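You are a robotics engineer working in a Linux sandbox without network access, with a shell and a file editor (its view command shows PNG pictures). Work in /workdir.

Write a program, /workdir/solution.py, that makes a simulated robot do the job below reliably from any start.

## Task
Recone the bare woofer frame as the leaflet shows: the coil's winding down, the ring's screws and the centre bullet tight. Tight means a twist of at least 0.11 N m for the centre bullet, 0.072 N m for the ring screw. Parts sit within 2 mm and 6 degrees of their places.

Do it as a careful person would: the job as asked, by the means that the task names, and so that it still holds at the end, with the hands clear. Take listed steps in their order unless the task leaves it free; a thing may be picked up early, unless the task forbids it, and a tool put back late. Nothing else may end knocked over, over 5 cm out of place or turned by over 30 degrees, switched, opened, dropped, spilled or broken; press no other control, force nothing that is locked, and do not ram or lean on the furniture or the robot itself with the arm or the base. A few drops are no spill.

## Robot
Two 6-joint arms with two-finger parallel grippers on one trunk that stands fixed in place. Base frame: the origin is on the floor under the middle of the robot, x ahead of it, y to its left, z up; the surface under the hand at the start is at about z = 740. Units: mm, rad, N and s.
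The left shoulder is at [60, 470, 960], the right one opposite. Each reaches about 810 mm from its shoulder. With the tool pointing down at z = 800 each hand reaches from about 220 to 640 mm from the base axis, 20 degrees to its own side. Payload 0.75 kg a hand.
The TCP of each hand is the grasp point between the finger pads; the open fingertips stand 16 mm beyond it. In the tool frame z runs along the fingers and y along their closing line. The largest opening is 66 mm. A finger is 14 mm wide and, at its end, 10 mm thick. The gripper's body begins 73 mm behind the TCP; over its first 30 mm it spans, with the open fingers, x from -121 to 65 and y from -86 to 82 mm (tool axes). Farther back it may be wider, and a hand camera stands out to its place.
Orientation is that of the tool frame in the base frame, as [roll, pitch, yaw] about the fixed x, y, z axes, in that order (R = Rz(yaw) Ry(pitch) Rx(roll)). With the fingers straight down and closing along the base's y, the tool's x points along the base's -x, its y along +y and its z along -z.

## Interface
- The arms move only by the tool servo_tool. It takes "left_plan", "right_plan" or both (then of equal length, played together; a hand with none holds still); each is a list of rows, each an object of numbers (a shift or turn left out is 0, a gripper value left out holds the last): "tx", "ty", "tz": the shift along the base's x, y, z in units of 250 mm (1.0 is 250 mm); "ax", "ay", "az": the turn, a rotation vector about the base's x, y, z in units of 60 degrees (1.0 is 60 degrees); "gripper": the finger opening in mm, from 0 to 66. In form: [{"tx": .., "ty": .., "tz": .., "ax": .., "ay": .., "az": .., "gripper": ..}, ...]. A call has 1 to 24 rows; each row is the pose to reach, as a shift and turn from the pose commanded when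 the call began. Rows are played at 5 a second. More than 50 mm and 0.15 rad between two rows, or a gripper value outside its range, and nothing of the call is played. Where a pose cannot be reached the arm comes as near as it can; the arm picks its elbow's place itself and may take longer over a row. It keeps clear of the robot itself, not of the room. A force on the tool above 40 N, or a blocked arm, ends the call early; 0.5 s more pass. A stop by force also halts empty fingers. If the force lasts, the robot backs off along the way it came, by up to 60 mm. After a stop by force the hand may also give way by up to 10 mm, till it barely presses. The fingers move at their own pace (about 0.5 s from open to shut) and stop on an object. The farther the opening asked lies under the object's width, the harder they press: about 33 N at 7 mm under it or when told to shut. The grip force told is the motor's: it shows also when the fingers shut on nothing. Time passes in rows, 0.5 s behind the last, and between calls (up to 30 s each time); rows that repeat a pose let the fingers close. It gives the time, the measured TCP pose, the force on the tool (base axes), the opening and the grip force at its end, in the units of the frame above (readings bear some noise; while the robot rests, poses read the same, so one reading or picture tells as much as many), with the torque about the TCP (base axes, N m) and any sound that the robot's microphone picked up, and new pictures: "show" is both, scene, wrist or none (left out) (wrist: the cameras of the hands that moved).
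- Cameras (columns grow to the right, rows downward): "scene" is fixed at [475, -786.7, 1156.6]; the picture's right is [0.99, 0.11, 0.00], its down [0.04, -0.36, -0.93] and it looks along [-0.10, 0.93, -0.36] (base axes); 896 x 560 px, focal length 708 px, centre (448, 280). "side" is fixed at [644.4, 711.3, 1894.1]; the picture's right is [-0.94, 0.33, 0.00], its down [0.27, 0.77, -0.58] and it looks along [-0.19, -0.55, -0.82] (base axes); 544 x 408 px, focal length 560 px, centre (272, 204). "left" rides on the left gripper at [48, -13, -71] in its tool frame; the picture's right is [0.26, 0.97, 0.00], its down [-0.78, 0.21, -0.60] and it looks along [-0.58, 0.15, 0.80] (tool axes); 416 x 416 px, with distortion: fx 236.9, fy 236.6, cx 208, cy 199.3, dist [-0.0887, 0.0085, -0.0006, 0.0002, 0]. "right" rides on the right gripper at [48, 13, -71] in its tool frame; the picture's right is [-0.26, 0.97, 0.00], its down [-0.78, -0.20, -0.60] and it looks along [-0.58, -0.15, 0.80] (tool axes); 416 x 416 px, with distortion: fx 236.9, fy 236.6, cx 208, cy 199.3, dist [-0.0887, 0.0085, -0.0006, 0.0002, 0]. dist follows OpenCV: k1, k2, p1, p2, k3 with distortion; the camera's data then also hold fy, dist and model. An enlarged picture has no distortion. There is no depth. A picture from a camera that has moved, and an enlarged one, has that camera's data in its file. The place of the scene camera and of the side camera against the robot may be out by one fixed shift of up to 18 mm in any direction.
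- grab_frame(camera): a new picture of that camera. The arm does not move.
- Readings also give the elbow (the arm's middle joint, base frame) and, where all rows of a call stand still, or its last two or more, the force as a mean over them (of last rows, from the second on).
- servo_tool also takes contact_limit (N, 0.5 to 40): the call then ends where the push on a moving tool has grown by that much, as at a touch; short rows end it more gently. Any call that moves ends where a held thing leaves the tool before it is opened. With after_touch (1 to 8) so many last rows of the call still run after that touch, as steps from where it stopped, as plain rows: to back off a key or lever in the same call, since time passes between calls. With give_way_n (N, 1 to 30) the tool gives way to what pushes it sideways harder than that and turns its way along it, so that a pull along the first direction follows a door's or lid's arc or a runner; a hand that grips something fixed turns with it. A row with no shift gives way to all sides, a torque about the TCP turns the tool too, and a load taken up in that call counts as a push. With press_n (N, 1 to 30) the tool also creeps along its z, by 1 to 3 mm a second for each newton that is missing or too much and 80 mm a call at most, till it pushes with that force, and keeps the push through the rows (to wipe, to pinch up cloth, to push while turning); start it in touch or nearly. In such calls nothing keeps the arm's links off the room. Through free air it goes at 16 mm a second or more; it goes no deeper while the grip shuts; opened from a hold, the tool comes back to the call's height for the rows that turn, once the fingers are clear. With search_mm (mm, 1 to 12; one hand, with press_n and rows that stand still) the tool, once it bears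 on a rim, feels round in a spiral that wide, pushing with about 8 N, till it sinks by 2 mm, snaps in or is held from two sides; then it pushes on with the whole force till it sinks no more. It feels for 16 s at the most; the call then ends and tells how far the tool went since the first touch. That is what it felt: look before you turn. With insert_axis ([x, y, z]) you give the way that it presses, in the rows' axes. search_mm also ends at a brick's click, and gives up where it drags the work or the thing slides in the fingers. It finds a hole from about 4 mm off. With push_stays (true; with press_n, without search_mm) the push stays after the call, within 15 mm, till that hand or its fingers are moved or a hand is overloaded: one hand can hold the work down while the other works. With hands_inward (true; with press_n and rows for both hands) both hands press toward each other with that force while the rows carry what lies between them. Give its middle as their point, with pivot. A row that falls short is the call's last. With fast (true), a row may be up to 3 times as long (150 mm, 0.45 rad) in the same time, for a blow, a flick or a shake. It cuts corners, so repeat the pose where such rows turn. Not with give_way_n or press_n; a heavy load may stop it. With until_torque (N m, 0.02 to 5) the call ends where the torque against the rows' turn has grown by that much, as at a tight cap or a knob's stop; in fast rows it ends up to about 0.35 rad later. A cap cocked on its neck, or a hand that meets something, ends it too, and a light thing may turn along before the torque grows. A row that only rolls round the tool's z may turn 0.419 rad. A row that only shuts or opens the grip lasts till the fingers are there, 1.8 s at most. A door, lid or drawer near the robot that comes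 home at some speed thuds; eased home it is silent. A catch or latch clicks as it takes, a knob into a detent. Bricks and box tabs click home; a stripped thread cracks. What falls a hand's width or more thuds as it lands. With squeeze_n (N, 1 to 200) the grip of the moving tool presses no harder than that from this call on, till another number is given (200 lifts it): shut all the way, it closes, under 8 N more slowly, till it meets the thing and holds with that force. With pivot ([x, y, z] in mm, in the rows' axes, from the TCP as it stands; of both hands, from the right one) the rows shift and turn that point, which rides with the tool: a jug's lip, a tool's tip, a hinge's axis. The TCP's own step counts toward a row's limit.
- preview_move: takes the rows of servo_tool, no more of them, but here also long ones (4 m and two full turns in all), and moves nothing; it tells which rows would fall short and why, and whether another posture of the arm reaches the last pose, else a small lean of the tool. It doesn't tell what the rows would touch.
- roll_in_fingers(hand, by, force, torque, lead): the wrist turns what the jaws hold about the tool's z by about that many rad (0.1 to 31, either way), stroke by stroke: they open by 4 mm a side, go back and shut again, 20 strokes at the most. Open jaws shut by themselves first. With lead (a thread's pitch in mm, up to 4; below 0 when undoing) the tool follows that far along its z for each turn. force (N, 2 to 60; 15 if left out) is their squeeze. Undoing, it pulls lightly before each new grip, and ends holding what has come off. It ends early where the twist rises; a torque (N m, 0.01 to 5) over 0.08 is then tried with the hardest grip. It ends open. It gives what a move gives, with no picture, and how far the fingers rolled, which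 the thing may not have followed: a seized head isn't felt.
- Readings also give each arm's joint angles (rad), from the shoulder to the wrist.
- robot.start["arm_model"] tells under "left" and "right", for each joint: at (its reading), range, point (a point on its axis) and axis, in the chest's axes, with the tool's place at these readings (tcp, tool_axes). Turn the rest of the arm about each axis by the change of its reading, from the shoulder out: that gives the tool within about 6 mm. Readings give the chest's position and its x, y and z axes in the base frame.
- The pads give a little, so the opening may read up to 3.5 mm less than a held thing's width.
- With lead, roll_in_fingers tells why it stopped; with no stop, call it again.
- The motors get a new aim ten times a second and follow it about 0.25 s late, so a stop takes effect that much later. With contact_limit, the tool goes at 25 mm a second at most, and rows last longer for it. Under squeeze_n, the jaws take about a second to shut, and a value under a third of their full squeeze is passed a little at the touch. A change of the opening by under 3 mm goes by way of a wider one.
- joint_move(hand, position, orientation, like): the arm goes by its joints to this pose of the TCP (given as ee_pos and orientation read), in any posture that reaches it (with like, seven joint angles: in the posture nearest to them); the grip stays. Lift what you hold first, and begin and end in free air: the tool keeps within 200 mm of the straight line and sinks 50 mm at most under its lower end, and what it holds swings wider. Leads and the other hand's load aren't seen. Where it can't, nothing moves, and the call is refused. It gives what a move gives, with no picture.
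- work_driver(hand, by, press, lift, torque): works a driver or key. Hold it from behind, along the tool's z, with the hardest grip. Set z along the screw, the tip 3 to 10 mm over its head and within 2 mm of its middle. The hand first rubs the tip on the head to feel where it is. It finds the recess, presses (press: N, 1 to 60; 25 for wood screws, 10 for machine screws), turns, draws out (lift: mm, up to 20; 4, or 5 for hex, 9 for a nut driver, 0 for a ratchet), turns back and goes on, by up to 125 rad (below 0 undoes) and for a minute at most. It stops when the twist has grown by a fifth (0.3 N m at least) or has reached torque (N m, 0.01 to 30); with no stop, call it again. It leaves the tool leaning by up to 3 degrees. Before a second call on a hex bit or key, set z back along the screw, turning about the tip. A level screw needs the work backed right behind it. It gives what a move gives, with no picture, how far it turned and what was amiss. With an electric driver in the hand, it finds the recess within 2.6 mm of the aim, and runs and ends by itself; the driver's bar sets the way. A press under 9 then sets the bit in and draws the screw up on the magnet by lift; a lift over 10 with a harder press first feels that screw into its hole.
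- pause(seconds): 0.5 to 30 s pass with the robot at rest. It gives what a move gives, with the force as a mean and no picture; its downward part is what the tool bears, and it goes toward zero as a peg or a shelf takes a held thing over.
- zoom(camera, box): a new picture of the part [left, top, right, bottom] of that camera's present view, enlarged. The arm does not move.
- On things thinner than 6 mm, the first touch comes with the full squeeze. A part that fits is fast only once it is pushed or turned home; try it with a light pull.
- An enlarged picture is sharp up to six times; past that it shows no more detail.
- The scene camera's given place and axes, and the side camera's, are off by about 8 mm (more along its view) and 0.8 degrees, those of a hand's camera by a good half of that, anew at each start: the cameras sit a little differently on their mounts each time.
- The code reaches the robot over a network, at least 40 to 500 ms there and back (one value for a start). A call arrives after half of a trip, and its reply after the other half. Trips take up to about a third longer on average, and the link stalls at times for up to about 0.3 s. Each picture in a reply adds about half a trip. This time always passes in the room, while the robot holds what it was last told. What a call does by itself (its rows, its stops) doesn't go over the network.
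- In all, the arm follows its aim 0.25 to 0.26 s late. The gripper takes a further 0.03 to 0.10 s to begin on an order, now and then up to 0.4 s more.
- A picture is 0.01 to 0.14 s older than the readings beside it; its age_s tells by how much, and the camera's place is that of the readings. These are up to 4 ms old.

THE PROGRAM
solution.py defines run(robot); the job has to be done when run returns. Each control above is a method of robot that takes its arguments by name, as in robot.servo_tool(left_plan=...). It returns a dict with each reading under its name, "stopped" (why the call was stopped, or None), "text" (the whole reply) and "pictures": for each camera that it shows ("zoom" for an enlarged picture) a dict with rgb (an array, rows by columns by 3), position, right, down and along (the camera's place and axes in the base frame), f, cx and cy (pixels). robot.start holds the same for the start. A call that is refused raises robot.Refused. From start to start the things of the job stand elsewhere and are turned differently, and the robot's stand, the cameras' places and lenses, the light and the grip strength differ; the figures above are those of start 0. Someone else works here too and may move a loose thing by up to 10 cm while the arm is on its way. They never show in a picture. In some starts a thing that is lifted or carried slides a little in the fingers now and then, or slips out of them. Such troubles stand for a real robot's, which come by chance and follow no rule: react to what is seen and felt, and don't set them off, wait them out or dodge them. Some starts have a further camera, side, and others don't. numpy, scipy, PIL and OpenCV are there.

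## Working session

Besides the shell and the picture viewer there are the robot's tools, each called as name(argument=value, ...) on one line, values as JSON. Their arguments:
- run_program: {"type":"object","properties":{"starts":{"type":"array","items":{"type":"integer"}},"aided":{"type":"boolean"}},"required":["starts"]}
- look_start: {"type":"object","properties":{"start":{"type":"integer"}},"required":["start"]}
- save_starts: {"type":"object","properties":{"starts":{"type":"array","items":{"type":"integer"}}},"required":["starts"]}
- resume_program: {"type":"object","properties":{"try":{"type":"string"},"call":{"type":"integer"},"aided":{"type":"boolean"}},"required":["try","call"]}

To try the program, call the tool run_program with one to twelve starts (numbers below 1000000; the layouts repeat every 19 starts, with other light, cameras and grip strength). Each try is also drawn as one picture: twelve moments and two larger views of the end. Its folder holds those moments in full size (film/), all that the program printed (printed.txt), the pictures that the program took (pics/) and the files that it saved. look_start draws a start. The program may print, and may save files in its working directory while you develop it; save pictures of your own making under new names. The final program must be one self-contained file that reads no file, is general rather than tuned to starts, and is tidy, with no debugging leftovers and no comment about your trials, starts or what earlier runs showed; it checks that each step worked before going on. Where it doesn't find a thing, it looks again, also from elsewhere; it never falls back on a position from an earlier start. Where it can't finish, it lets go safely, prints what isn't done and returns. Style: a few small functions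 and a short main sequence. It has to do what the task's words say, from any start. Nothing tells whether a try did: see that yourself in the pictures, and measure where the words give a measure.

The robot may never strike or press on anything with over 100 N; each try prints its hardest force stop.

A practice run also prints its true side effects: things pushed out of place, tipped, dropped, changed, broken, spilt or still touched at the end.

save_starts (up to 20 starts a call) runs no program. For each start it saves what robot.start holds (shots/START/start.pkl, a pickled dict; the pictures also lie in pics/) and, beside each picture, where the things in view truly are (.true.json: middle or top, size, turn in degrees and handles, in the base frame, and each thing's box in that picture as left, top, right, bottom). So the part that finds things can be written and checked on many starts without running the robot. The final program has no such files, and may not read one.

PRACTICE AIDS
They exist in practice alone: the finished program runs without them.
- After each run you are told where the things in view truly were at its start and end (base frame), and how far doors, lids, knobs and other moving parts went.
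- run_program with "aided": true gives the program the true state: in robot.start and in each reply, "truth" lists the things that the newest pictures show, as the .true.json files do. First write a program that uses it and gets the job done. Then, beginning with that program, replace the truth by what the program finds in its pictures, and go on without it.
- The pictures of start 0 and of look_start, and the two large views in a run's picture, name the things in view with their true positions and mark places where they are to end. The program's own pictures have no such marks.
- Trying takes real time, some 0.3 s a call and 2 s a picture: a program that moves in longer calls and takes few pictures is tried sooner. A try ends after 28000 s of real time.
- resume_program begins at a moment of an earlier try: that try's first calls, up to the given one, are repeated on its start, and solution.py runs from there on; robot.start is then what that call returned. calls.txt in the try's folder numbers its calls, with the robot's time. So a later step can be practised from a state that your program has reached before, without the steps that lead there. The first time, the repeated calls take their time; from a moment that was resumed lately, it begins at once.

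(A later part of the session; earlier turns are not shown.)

```bash
cd /workdir && for s in 4 7 12; do echo "== $s"; grep -E "^< plan|gauge_grip ring|^< lower|TROUBLE [a-z_]* |grip [0-9]|STATE" runs/028_start$s/out.txt | sed -n '/^< plan.* 744/,$p' | sed 's/  fit gauge_grip ring//; s/  */ /g' | cut -c1-150 | head -21; done
```

```text
== 4
< plan right [ 445. -181. 744.] tilt 0 span 503 place 0
 grip 326 15.6 20.4
 grip 327 15.6 21.0
 [329] [0.73 0.44 0.6 ] [ 0.1 -0.1 0.2] 0.79 at [ 449.2 -179.5 773.2] true [447.0, -175.0, 773.0] y-85 t0
 [335, 336] [-0.43 -0.63 -1.05] [-0.3 -0.1 0.3] 0.81 at [415.2 24.2 844.7] true [413.0, 28.0, 844.0] y4 t0
 [338] [ 0.32 0.72 -0.06] [-0. 0. 0.1] 0.66 at [414.6 26.2 831.8] true [413.0, 30.0, 832.0] y4 t1
< lower 2.57
 [357, 358] [-0.22 -0.56 1.01] [0. 0. 0.2] 0.78 at [414.5 23.4 839.3] true [412.0, 28.0, 839.0] y4 t0
 [360] [-0.16 0.67 -0.99] [-0.1 0.1 0. ] 0.57 at [415.4 24.9 825.3] true [414.0, 29.0, 825.0] y4 t1
< lower 3.79
 [380, 381] [ 0.36 -0.58 1.72] [ 0.2 -0.7 0.1] 0.8 at [413.3 22.2 838.5] true [411.0, 26.0, 838.0] y4 t1
 [383] [ 0. 0.67 -0.96] [-0. 0.2 0.1] 0.63 at [413.8 24.8 829.5] true [412.0, 29.0, 829.0] y4 t0
< lower 3.03
 [401, 402] [ 0.01 -0.48 0.28] [-0.5 0.2 -0. ] 0.78 at [412.7 22.6 837. ] true [411.0, 27.0, 836.0] y4 t2
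 [404] [-0.12 1.12 -5.92] [ 0.6 -1. -0.8] 0.5 at [413.9 26.1 818.7] true [412.0, 30.0, 816.0] y3 t2
< TROUBLE insert the ring slipped out of the fingers
TROUBLE the ring slipped out of the fingers
STATE slip ['frame [413.0, 29.0, 776.0] y-87 t0', 'coil [413.0, 29.0, 772.0] y-101 t0', 'spider [413.0, 29.0, 778.0] y-109 t0', 'cone [413.0, 30.0, 79
TROUBLE the ring is not to be seen
TROUBLE the ring is not to be seen
TROUBLE the ring is not to be seen
== 7
< plan right [ 398. -326. 744.] tilt 0 span 316 place 0
 grip 302 15.6 19.5
 grip 303 15.4 33.1
 [305] [ 1.99 -0.95 0.78] [-0.4 0.1 -1.2] 0.84 at [ 400.5 -327.7 775.6] true [404.0, -323.0, 775.0] y-100 t1
 [311, 312] [0.04 0.14 0.29] [ 0.4 0.2 -0.4] 0.87 at [349.4 -52.9 847.5] true [349.0, -49.0, 847.0] y-44 t1
 [314] [-0.11 0.36 0.95] [-0.6 1. -0.3] 0.98 at [352.8 -50.7 835.7] true [352.0, -47.0, 834.0] y-44 t1
< lower 4.1
 [331, 332] [ 0.56 0.15 -0.39] [ 0.8 -1. -0.1] 0.84 at [351.8 -53.8 838.2] true [351.0, -50.0, 837.0] y-44 t1
 [334] [-0.22 -0.39 1.05] [-0.5 1.5 -0.3] 0.98 at [355.5 -53.8 833.6] true [355.0, -50.0, 832.0] y-44 t0
< lower 4.01
 [351, 352] [-0.07 0.1 -1.2 ] [ 0.2 -1.6 0.5] 0.86 at [351.3 -54.6 838.1] true [351.0, -51.0, 837.0] y-44 t1
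 [354] [-0.14 0.14 0.86] [-0.5 1.5 -0.3] 1.0 at [352.9 -53.4 833.2] true [353.0, -50.0, 831.0] y-44 t0
< lower 4.54
 [369, 370] [ 1.13 0.18 -0.67] [ 0.9 -1.4 -0. ] 0.84 at [351.6 -53.6 838.2] true [351.0, -50.0, 837.0] y-43 t1
 [372] [-0.34 0.25 0.81] [-0.9 1.4 -0.4] 0.98 at [352. -53.3 830.5] true [351.0, -50.0, 829.0] y-44 t0
< lower 4.51
 [387, 388] [ 0.18 -0.45 -1. ] [ 0.8 -1.4 0.3] 0.89 at [351. -54.5 837.3] true [350.0, -51.0, 837.0] y-43 t1
 [390] [ 0.02 0.54 -0.54] [0.1 1.8 1.1] 0.98 at [354.9 -53.7 831.8] true [355.0, -50.0, 828.0] y-42 t0
< lower 4.31
 [413, 414] [0.28 0.07 0.63] [1.6 0.1 0.4] 0.87 at [354.3 -54.3 839.3] true [354.0, -50.0, 839.0] y-43 t1
 [416] [-0.19 0.04 0.99] [-0.5 1. -0.3] 0.92 at [355.3 -51.2 835.1] true [355.0, -47.0, 833.0] y-43 t1
== 12
< plan right [ 321. -279. 744.] tilt 0 span 291 place 0
 grip 273 15.6 19.2
 grip 274 15.3 33.3
< TROUBLE pick the ring slipped out of the fingers
TROUBLE the ring slipped out of the fingers
STATE slip ['frame [333.0, -43.0, 776.0] y-84 t0', 'coil [333.0, -43.0, 772.0] y-105 t0', 'spider [333.0, -43.0, 778.0] y9 t0', 'cone [334.0, -44.0, 7
< plan right [ 328. -280. 744.] tilt 0 span 293 place 0
 grip 331 15.6 18.4
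 grip 332 15.1 32.7
 [334] [ 1.37 -0.43 1.2 ] [ 0.4 -0.5 -1.1] 0.92 at [ 329. -280.5 775.4] true [324.0, -284.0, 774.0] y-77 t0
 [340, 341] [-0.6 -0.1 -1.45] [-0.5 0.2 -0.1] 0.85 at [334.8 -39. 848. ] true [334.0, -43.0, 847.0] y-39 t0
 [343] [ 0.13 -0.18 1.19] [-0.8 0.5 -0. ] 0.9 at [335.1 -38. 836.5] true [334.0, -42.0, 835.0] y-39 t1
< lower 3.85
 [365, 366] [0.41 0.49 0.02] [ 0.8 -0.6 -0.1] 0.85 at [334.9 -38.8 839.9] true [333.0, -43.0, 839.0] y-39 t1
 [368] [-0.45 0.01 0.67] [-0.9 0.9 0.1] 0.9 at [337. -38.1 834.1] true [336.0, -42.0, 832.0] y-39 t0
< lower 4.39
 [385, 386] [ 0.61 -0.41 -1.2 ] [ 0.9 -1. -0.2] 0.84 at [333.6 -41.2 836.8] true [332.0, -45.0, 836.0] y-39 t1
 [388] [-0.28 0.46 1.36] [-1.2 1.6 -0.2] 0.96 at [334.1 -39.8 831.7] true [333.0, -44.0, 829.0] y-39 t1
< lower 4.54
 [405, 406] [ 0.73 -0.2 -0.53] [ 1.3 -1.6 -0.4] 0.84 at [335. -40.7 836.7] true [334.0, -45.0, 836.0] y-39 t2
 [408] [-0.38 0.35 0.39] [-0.3 0.7 0.2] 0.87 at [334.1 -40.7 829.4] true [333.0, -44.0, 828.0] y-39 t0
```

```bash
cd /workdir; ls; wc -l src/*.py dev/*.py | tail -70
```

```text
__pycache__
build.sh
dev
mont.py
pics
runs
shots
solution.py
src
src_026
start0
v
    23 dev/e10.py
    23 dev/e11.py
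    11 dev/e12.py
    22 dev/e13.py
    23 dev/e14.py
    28 dev/e15.py
    30 dev/e16.py
    37 dev/e17.py
    65 dev/e18.py
    35 dev/e2.py
    20 dev/e3.py
    15 dev/e4.py
    16 dev/e5.py
    34 dev/e6.py
    31 dev/e7.py
    49 dev/e8.py
    21 dev/e9.py
    18 dev/geo.py
    22 dev/h1.py
    11 dev/h2.py
     8 dev/jl.py
    18 dev/kin.py
    33 dev/lib.py
    10 dev/load.py
    65 dev/mock.py
    11 dev/p5.py
    15 dev/play.py
    19 dev/play2.py
    23 dev/play3.py
    10 dev/plot.py
    17 dev/q1.py
     8 dev/q10.py
    18 dev/q11.py
    21 dev/q12.py
     6 dev/q13.py
    12 dev/q14.py
    14 dev/q15.py
    14 dev/q16.py
     7 dev/q17.py
     6 dev/q18.py
    32 dev/q19.py
    12 dev/q2.py
    16 dev/q20.py
    14 dev/q21.py
    14 dev/q22.py
    14 dev/q23.py
    14 dev/q24.py
     8 dev/q25.py
    14 dev/q26.py
    12 dev/q27.py
     7 dev/q28.py
    27 dev/q29.py
    10 dev/q3.py
    31 dev/q30.py
    12 dev/q31.py
     7 dev/q32.py
    28 dev/q4.py
     8 dev/q5.py
    34 dev/q6.py
    29 dev/q7.py
    28 dev/q8.py
    19 dev/q9.py
    18 dev/rec.py
     9 dev/sh2.py
    11 dev/show.py
    14 dev/st.py
     8 dev/sv.py
    22 dev/t1.py
    64 dev/trace.py
  2727 total
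```

```bash
cd /workdir; cat src/a_geometry.py src/b_arm.py src/c_parts.py
```

```text
"""Recone the woofer: coil, spider, cone, clamp ring, four screws, centre bullet.

The arms' readings are off by millimetres and degrees, so each arm is first calibrated on the woofer
frame with its hand camera. Parts are located, on the bench and in the fingers, by fitting their outlines.
Lengths are in mm; poses are 4 x 4 matrices in the base frame.
"""
from dataclasses import dataclass
from itertools import combinations

import cv2
import numpy as np
from scipy.optimize import least_squares, linear_sum_assignment
from scipy.spatial.transform import Rotation

BENCH = 740.0
RIM = 805.0
TALLEST = 970.0
UP = np.array([0.0, 0.0, 1.0])
CHANCE = np.random.default_rng(0)
inv, norm = np.linalg.inv, np.linalg.norm


class Trouble(Exception):
    """A step could not be done."""


# ---------------------------------------------------------------- geometry

def turn(vector):
    return cv2.Rodrigues(np.array(vector, float))[0]


def turn_vector(rotation):
    return Rotation.from_matrix(rotation).as_rotvec()


def about_y(angle):
    return turn([0, angle, 0])


def about_z(angle):
    return turn([0, 0, angle])


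def pose(position=(0, 0, 0), rotation=None):
    matrix = np.eye(4)
    matrix[:3, 3] = position
    if rotation is not None:
        matrix[:3, :3] = rotation
    return matrix


def nudged(matrix, step):
    """The pose shifted by step[:3] and turned about its own origin by step[3:], both in the outer axes."""
    return pose(matrix[:3, 3] + step[:3], turn(step[3:]) @ matrix[:3, :3])


def shifted(matrix, shift):
    return pose(matrix[:3, 3] + shift, matrix[:3, :3])


def gap(start, end):
    """The step that nudges one pose onto another."""
    return np.r_[end[:3, 3] - start[:3, 3], turn_vector(end[:3, :3] @ start[:3, :3].T)]


def placed(matrix, points):
    return np.asarray(points, float) @ matrix[:3, :3].T + matrix[:3, 3]


def heading(vector):
    return np.arctan2(vector[1], vector[0])


def level(angle):
    return np.stack([np.cos(angle), np.sin(angle), np.zeros_like(angle)], -1)


def wrapped(angle, period=2 * np.pi):
    return (angle + period / 2) % period - period / 2


def hand_down(yaw, tilt=0.0):
    """Fingers down, leaning by tilt about their closing line so that they point toward yaw."""
    return about_z(yaw) @ about_y(np.pi - tilt)


# ---------------------------------------------------------------- arms

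UPPER_ARM, UPPER_ARM_BEND, FOREARM, HAND = 305.85, 0.196, 300.0, 199.8
REACH = 597.0
JOINT_GIVE = np.array([4.0, 7.5, 5.0, 25.0, 13.0, 0.0]) / 1000  # rad of lag for each N m
LEAD_UP = np.array([1.5, 8.0, 5.0, 2.0, 4.0, 2.0]) / 1000  # lag at which friction lets a joint go
LEAD_DOWN = np.array([1.5, 22.0, 5.0, 2.0, 4.0, 2.0]) / 1000
TIP = np.array([3.3, 0, 16])  # the middle of the fingers' ends
ROW_UNITS = np.repeat([250, np.pi / 3], 3)
DEGREE = np.pi / 180
ERROR_SPREAD = np.r_[np.array([1, 1, 1, 3, 3, 3]) * DEGREE, [4.0] * 3, [0.5 * DEGREE] * 2, [4.0] * 3, [0.5 * DEGREE] * 3]


def forward(q):
    """The tool's pose, seen from the shoulder, at these six joint angles."""
    waist, pitch = about_z(q[0]), q[1] + q[2]
    wrist = waist @ (UPPER_ARM * about_y(q[1] + UPPER_ARM_BEND)[:, 2] + FOREARM * about_y(pitch)[:, 2])
    rotation = waist @ about_y(pitch) @ about_z(q[3]) @ about_y(q[4]) @ about_z(q[5])
    return pose(wrist + HAND * rotation[:, 2], rotation)


def backward(tool):
    """The joint angles, elbow up, for a tool pose seen from the shoulder."""
    wrist = tool[:3, 3] - HAND * tool[:3, 2]
    span = min(norm(wrist), UPPER_ARM + FOREARM - 1e-3)
    bend = np.arccos((span ** 2 - UPPER_ARM ** 2 - FOREARM ** 2) / (2 * UPPER_ARM * FOREARM))
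    upper = np.arctan2(norm(wrist[:2]), wrist[2]) - np.arctan2(FOREARM * np.sin(bend), UPPER_ARM + FOREARM * np.cos(bend))
    rest = (about_z(heading(wrist)) @ about_y(upper + bend)).T @ tool[:3, :3]
    return np.array([heading(wrist), upper - UPPER_ARM_BEND, bend + UPPER_ARM_BEND, heading(rest[:, 2]),
                     np.arccos(np.clip(rest[2, 2], -1, 1)), np.arctan2(rest[2, 1], -rest[2, 0])])


def jacobian(q):
    return np.array([gap(forward(q), forward(q + step)) for step in np.eye(6) * 1e-5]).T / 1e-5


def lead(travel):
    """How far the command must run ahead of joints that are to travel this way."""
    return np.where(travel > 0, LEAD_UP, LEAD_DOWN) * np.clip(travel / 0.004, -1, 1)


def camera_pose(picture):
    axes = np.array([picture["right"], picture["down"], picture["along"]]).T
    return pose(picture["position"], Rotation.from_matrix(axes).as_matrix())


class Arm:
    """One arm. Its poses are true ones: the readings, corrected by the calibrated errors."""

    def __init__(self, robot, name):
        self.robot, self.name = robot, name
        self.side = 1 if name == "left" else -1
        self.shoulder = np.array(robot.start["arm_model"][name]["point"][1]) + robot.start["chest position"]
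        self.error = np.zeros(len(ERROR_SPREAD))
        self.load, self.sightings, self.resting = None, [], False
        self.lens = robot.start["pictures"][name]
        self.note(robot.start)
        self.command = forward(self.q)
        self.mount = inv(shifted(forward(self.q), self.shoulder)) @ camera_pose(self.lens)

    def note(self, reply):
        rotation = Rotation.from_euler("xyz", reply[self.name + "_orientation"]).as_matrix()
        self.q = backward(pose(reply[self.name + "_ee_pos"] - self.shoulder, rotation))
        self.opening, self.angles = reply[self.name + "_gripper_width"], list(reply[self.name + "_joint angles"])
        self.reply, self.force = reply, np.array(reply[self.name + "_wrist_force"])
        moment = reply[self.name + "_moment"] - np.cross(HAND * rotation[:, 2], self.force) / 1000
        self.twist = -moment @ rotation[:, 2]
        self.lag = -JOINT_GIVE * (jacobian(self.q).T @ np.r_[self.force / 1000, moment])
        return reply

    def base(self, error):
        return pose(self.shoulder + error[6:9], turn([error[9], error[10], 0]))

    def tool(self, q=None, error=None):
        q, error = self.q if q is None else q, self.error if error is None else error
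        return self.base(error) @ forward(q + error[:6])

    def eye(self, error=None):
        """The hand camera's pose in the tool frame."""
        return nudged(self.mount, (self.error if error is None else error)[11:])

    def joints(self, tool):
        return backward(inv(self.base(self.error)) @ tool) - self.error[:6]

    def span(self, tool):
        """How far the wrist is from the shoulder at this pose."""
        return norm(tool[:3, 3] - HAND * tool[:3, 2] - self.shoulder - self.error[6:9])

    def awkwardness(self, tool):
        """Small where the arm is at ease in this pose, and infinite where it is out of reach."""
        if not 200 < self.span(tool) < REACH:
            return np.inf
        q = self.joints(tool)
        if abs(q[3]) > 1.6 or not 0.3 < q[4] < 2.1 or abs(q[5]) > 2.85:
            return np.inf
        return 0.03 * abs(q[3]) + 0.015 * abs(q[5]) + 0.3 * max(0, (self.span(tool) - 555) / 30) ** 2

    def play(self, steps, gripper=None, **options):
        """Plays rows given as steps, in mm and rad, from the present command."""
        rows = [dict(zip(("tx", "ty", "tz", "ax", "ay", "az"), map(float, step / ROW_UNITS))) for step in steps]
        if gripper is not None:
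            rows = [dict(row, gripper=float(gripper)) for row in rows]
        reply = self.note(self.robot.servo_tool(**{self.name + "_plan": rows}, **options))
        self.command = nudged(self.command, steps[-1])
        if self.load and self.opening < 0.35 * self.load.shape.width:
            lost, self.load = self.load, None
            raise Trouble(f"the {lost.shape.name} slipped out of the fingers")
        return reply

    def order(self, command, like):
        """Commands a pose outright, as the arm reads it. Only from here to the next stop is the command known exactly."""
        position, angles = command[:3, 3] + self.shoulder, Rotation.from_matrix(command[:3, :3]).as_euler("xyz")
        self.note(self.robot.joint_move(hand=self.name, position=position.tolist(), orientation=angles.tolist(), like=like))
        self.command = command

    def follow(self, path, **options):
        """Plays a path of joint angles, leading each joint so that friction does not bend it."""
        for first in range(0, len(path), 22):
            part, command = [self.q] + path[first:first + 22], forward(self.q + self.lag)
            steps = [gap(command, forward(b + lead((b - a) * len(path)))) for a, b in zip(part, part[1:])]
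            if self.play([steps[0] / 2] + steps + steps[-1:], **options)["stopped"]:
                return False
        return True

    def line(self, goal, pace=25.0, start=None):
        start = self.tool() if start is None else start
        step = gap(start, goal)
        count = int(max(norm(step[:3]) / pace, norm(step[3:]) / 0.09)) + 1
        return [self.joints(nudged(start, step * (i + 1) / count)) for i in range(count)]

    def arc(self, goal, start=None):
        start, end = self.q if start is None else self.joints(start), self.joints(goal)
        poses = [forward(q) for q in np.linspace(start, end, 9)]
        steps = np.array([gap(a, b) for a, b in zip(poses, poses[1:])])
        count = int(8 * max(norm(steps[:, :3], axis=1).max() / 28, norm(steps[:, 3:], axis=1).max() / 0.11)) + 1
        return list(np.linspace(start, end, count + 1)[1:])

    def move(self, goal, pace=25.0, **options):
        return self.follow(self.line(goal, pace), **options)

    def correct(self, goal, sink, gain=0.5, **options):
        """One step toward a pose, going down by sink. The elbow stays and the shoulder never turns back, for their friction."""
        miss = gap(self.tool(), goal) * [gain, gain, 0, 0.3, 0.3, 0.3] - np.r_[sink * UP, 0, 0, 0]
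        for joints in ([0, 1, 3, 4, 5], [0, 3, 4, 5]):
            weights, travel = np.array([1, 1, 0.5, 15, 15, 15]), np.zeros(6)
            effect = jacobian(self.q + self.error[:6])[:, joints]
            travel[joints] = np.linalg.lstsq(effect * weights[:, None], miss * weights, rcond=None)[0]
            if sink > 0 and travel[1] > 0:
                break
        step = jacobian(self.q) @ travel
        return self.play([step / 2, step], **options)

    def glide(self, goal, tolerance=0.5, tries=14):
        """Homes in on a pose from above."""
        for count in range(tries):
            miss = gap(self.tool(), goal)
            if norm(miss[:2]) < tolerance + 0.1 * max(0, count - 6) and miss[2] > -0.6:
                break
            self.correct(goal, -0.5 * miss[2] * (miss[2] < -0.6))
        return gap(self.tool(), goal)

    def relax(self):
        """Stops pushing: the command goes to where the arm is."""
        self.follow([self.q])

    def grip(self, opening, **options):
        return self.play([np.zeros(6)] * 2, gripper=opening, **options)


# ---------------------------------------------------------------- the parts

# Edge colours are mixes of red, green and blue that rise where an outline is crossed outward.
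BRIGHTER = np.array([1, 1, 1]) / 3
GREENER = np.array([-1, 1, 0.0])
BLUER = np.array([-0.5, -0.5, 1])
NEAR, FAR, ALL = 1, -1, 0

# Tones are greenness, blueness and brightness against the bench's: their middles and their spreads.
BARE = (0, 0, 0), (0.07, 0.07, 0.7)
BLACK = (-0.16, 0.07, -0.85), (0.12, 0.12, 0.5)
RED = (-1.07, -0.5, -0.3), (0.35, 0.3, 1)
YELLOW = (-0.38, -0.97, -0.5), (0.2, 0.3, 1)
AMBER = (-0.47, -0.68, -0.5), (0.15, 0.22, 0.8)
WOOD = (-0.39, -0.45, -0.05), (0.12, 0.15, 0.5)
STEEL = (-0.14, 0.05, 0), (0.08, 0.07, 0.7)
PAPER = (-0.17, 0, 0.25), (0.08, 0.1, 0.4)


def silhouette(body, eye, spacing):
    """Points round a convex turned body as seen from eye, and the outward normals of the planes of sight there."""
    rims = np.vstack([radius * level(np.linspace(0, 2 * np.pi, 32, endpoint=False)) + z * UP for radius, z in body])
    axes = np.linalg.svd([rims.mean(axis=0) - eye])[2]
    seen = (rims - eye) @ axes.T
    corners = rims[cv2.convexHull(np.float32(seen[:, 1:] / seen[:, :1]), returnPoints=False)[:, 0]]
    sides = np.roll(corners, -1, axis=0) - corners
    ends = np.cumsum(norm(sides @ axes[1:].T, axis=1))
    along = np.interp(np.arange(0, ends[-1], spacing), np.r_[0, ends], np.arange(len(ends) + 1))
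    which = along.astype(int)
    points = corners[which] + (along - which)[:, None] * sides[which]
    normals = np.cross(points - eye, sides[which])
    return points, normals * np.sign(normals @ (eye - rims.mean(axis=0)))[:, None]


@dataclass(eq=False)
class Shape:
    """A turned part, with its origin under its middle. Heights in the woofer count from the frame's foot."""
    name: str
    radius: float
    height: float
    mark: tuple  # its tone, and the height and the two radii at which that shows from above
    circles: list = ()  # edges: radius, z, side that shows, colour, and a middle if off the axis
    bodies: list = ()  # convex bodies whose silhouettes show, the upper first, each as its corners (radius, z)
    holes: tuple = ()  # how many there are on the hole circle, their height and the colour that stands out there
    stands: float = 0  # how high over the bench it waits
    leans: float = 0  # and how far from level
    grip_height: float = 0  # where the fingers end on it
    width: float = 0  # how wide it is there
    entry: float = 0  # the height of its bottom where it first meets the woofer
    seat: float = 0  # where it comes to rest
    home: float = 0  # and, if it has a thread, where it is tight
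    sunk: float = 0  # how much of it the woofer then hides
    turn_height: float = 0  # where in the woofer the fingers end while they turn it
    torque: float = 0  # the twist that it must hold against
    cinch: float = 0  # the angle of the last steps in turning it

    def hull(self):
        rim = self.radius * level(np.linspace(0, 2 * np.pi, 16, endpoint=False))
        return np.vstack([rim, rim + self.height * UP])

    def outline(self, eye, lowest=0):
        """Points on the edges seen from eye, the outward normals of the planes of sight there, and their colours."""
        points, normals, colours = [np.zeros((0, 3))], [np.zeros((0, 3))], []
        for radius, z, side, colour, *middle in self.circles:
            outward = level(np.linspace(0, 2 * np.pi, int(16 + 2 * radius), endpoint=False))
            spots = radius * outward + z * UP + sum(middle)
            across = np.cross(np.cross(UP, outward), eye - spots) * np.sign(eye[2] - z)
            seen = side * np.sum(outward * (eye - spots), axis=1) * (eye[2] - z) >= 0
            points += [spots[seen]]
            normals += [across[seen]]
            colours += [colour] * seen.sum()
        for body in self.bodies:
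            spots, across = silhouette(body, eye, self.radius / 8)
            seen = ((spots - eye) @ normals[-1].T > 0).any(axis=1) | (body is self.bodies[0])
            points += [spots[seen]]
            normals += [across[seen]]
            colours += [GREENER] * seen.sum()
        shown = np.vstack(points)[:, 2] >= lowest
        return np.vstack(points)[shown], np.vstack(normals)[shown], np.array(colours)[shown]


HOLE_CIRCLE = 68.0
HOLES = HOLE_CIRCLE * level(np.pi / 4 * np.arange(8))
INSERTS = HOLES[::2]
FRAME = Shape("frame", 75, 72, (BLACK, 65, 63, 74),
              [(74.7, 65, FAR, BRIGHTER), (74.7, 54, NEAR, BRIGHTER)]
              + [(4.66, 65, ALL, -BRIGHTER, spot) for spot in INSERTS] + [(3.26, 65, ALL, BRIGHTER, spot) for spot in INSERTS],
              holes=(4, 65, -BLUER))
COIL = Shape("coil", 14.5, 40, (AMBER, 39, 11, 15),
             [(12.4, 40, ALL, BRIGHTER)], [[(14.3, 0.5), (14.3, 40)]],
             grip_height=27, width=28.6, entry=26, seat=12, sunk=15)
SPIDER = Shape("spider", 29, 8, (YELLOW, 4, 16, 28),
               [(28.6, 2, FAR, BLUER), (28.7, 0.3, NEAR, BLUER), (18.5, 8, ALL, -BRIGHTER), (15, 8, ALL, BRIGHTER)],
               stands=10, grip_height=3.3, width=37, entry=52, seat=34)
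CONE = Shape("cone", 61.5, 28, (BLACK, 20, 28, 60),
             [(61.2, 22, FAR, BRIGHTER), (61.2, 19.5, NEAR, BRIGHTER), (21, 28, ALL, -BRIGHTER), (18.5, 28, ALL, BRIGHTER)],
             stands=4, leans=0.2, grip_height=17, width=42, entry=52, seat=42, sunk=23)
RING = Shape("ring", 75, 8, (RED, 6, 60, 74),
             [(74.8, 7.6, FAR, GREENER), (74.8, 0, NEAR, GREENER), (58.6, 7.6, NEAR, -GREENER), (58.6, 0, FAR, -GREENER)]
             + [(3.3, 7.6, NEAR, BRIGHTER, spot) for spot in HOLES],
             holes=(8, 7.6, -BRIGHTER), grip_height=1.5, width=16.2, entry=72, seat=65)
RINGED_FRAME = Shape("frame", 75, 78, (RED, 72, 60, 74), [(radius, z + 65, *rest) for radius, z, *rest in RING.circles],
                     holes=(8, 72.6, -BRIGHTER))
SCREW = Shape("screw", 4.4, 18, (STEEL, 15, 0, 4.5), bodies=[[(4.4, 13.9), (4.4, 17.4), (3.6, 18)], [(2, 0), (2.4, 0.4), (2.4, 14)]],
              grip_height=13, width=8.6, entry=73, seat=64, home=59, sunk=13, turn_height=72.6, torque=0.08, cinch=0.6)
BULLET = Shape("bullet", 11.5, 74, (STEEL, 64, 0, 10), bodies=[[(11.5, 0), (11.5, 59), (10, 65), (6.2, 70.5), (2, 74)]],
               grip_height=48, width=23, entry=52, seat=30, home=26, sunk=46, turn_height=77, torque=0.115, cinch=0.1)


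class Part:
    """A thing of the job, where it was last seen, and how much of it is hidden from below."""

    def __init__(self, shape, at, sunk=0):
        self.shape, self.at, self.sunk = shape, at, sunk

    def middle(self):
        return placed(self.at, self.shape.height / 2 * UP)

    def hull(self):
        return placed(self.at, self.shape.hull())

    def post(self):
        """The upright cylinder (x, y, radius, top) that holds it."""
        return (*self.middle()[:2], norm((self.hull() - self.middle())[:, :2], axis=1).max(), self.hull()[:, 2].max())

    def like_poses(self):
        """Its pose, turned about its axis in the ways that make no difference."""
        count = self.shape.holes[0] if self.shape.holes else 36 if self.at[2, 2] > 0.9 else 2
        return [self.at @ pose(rotation=about_z(2 * np.pi * i / count)) for i in range(count)]
```

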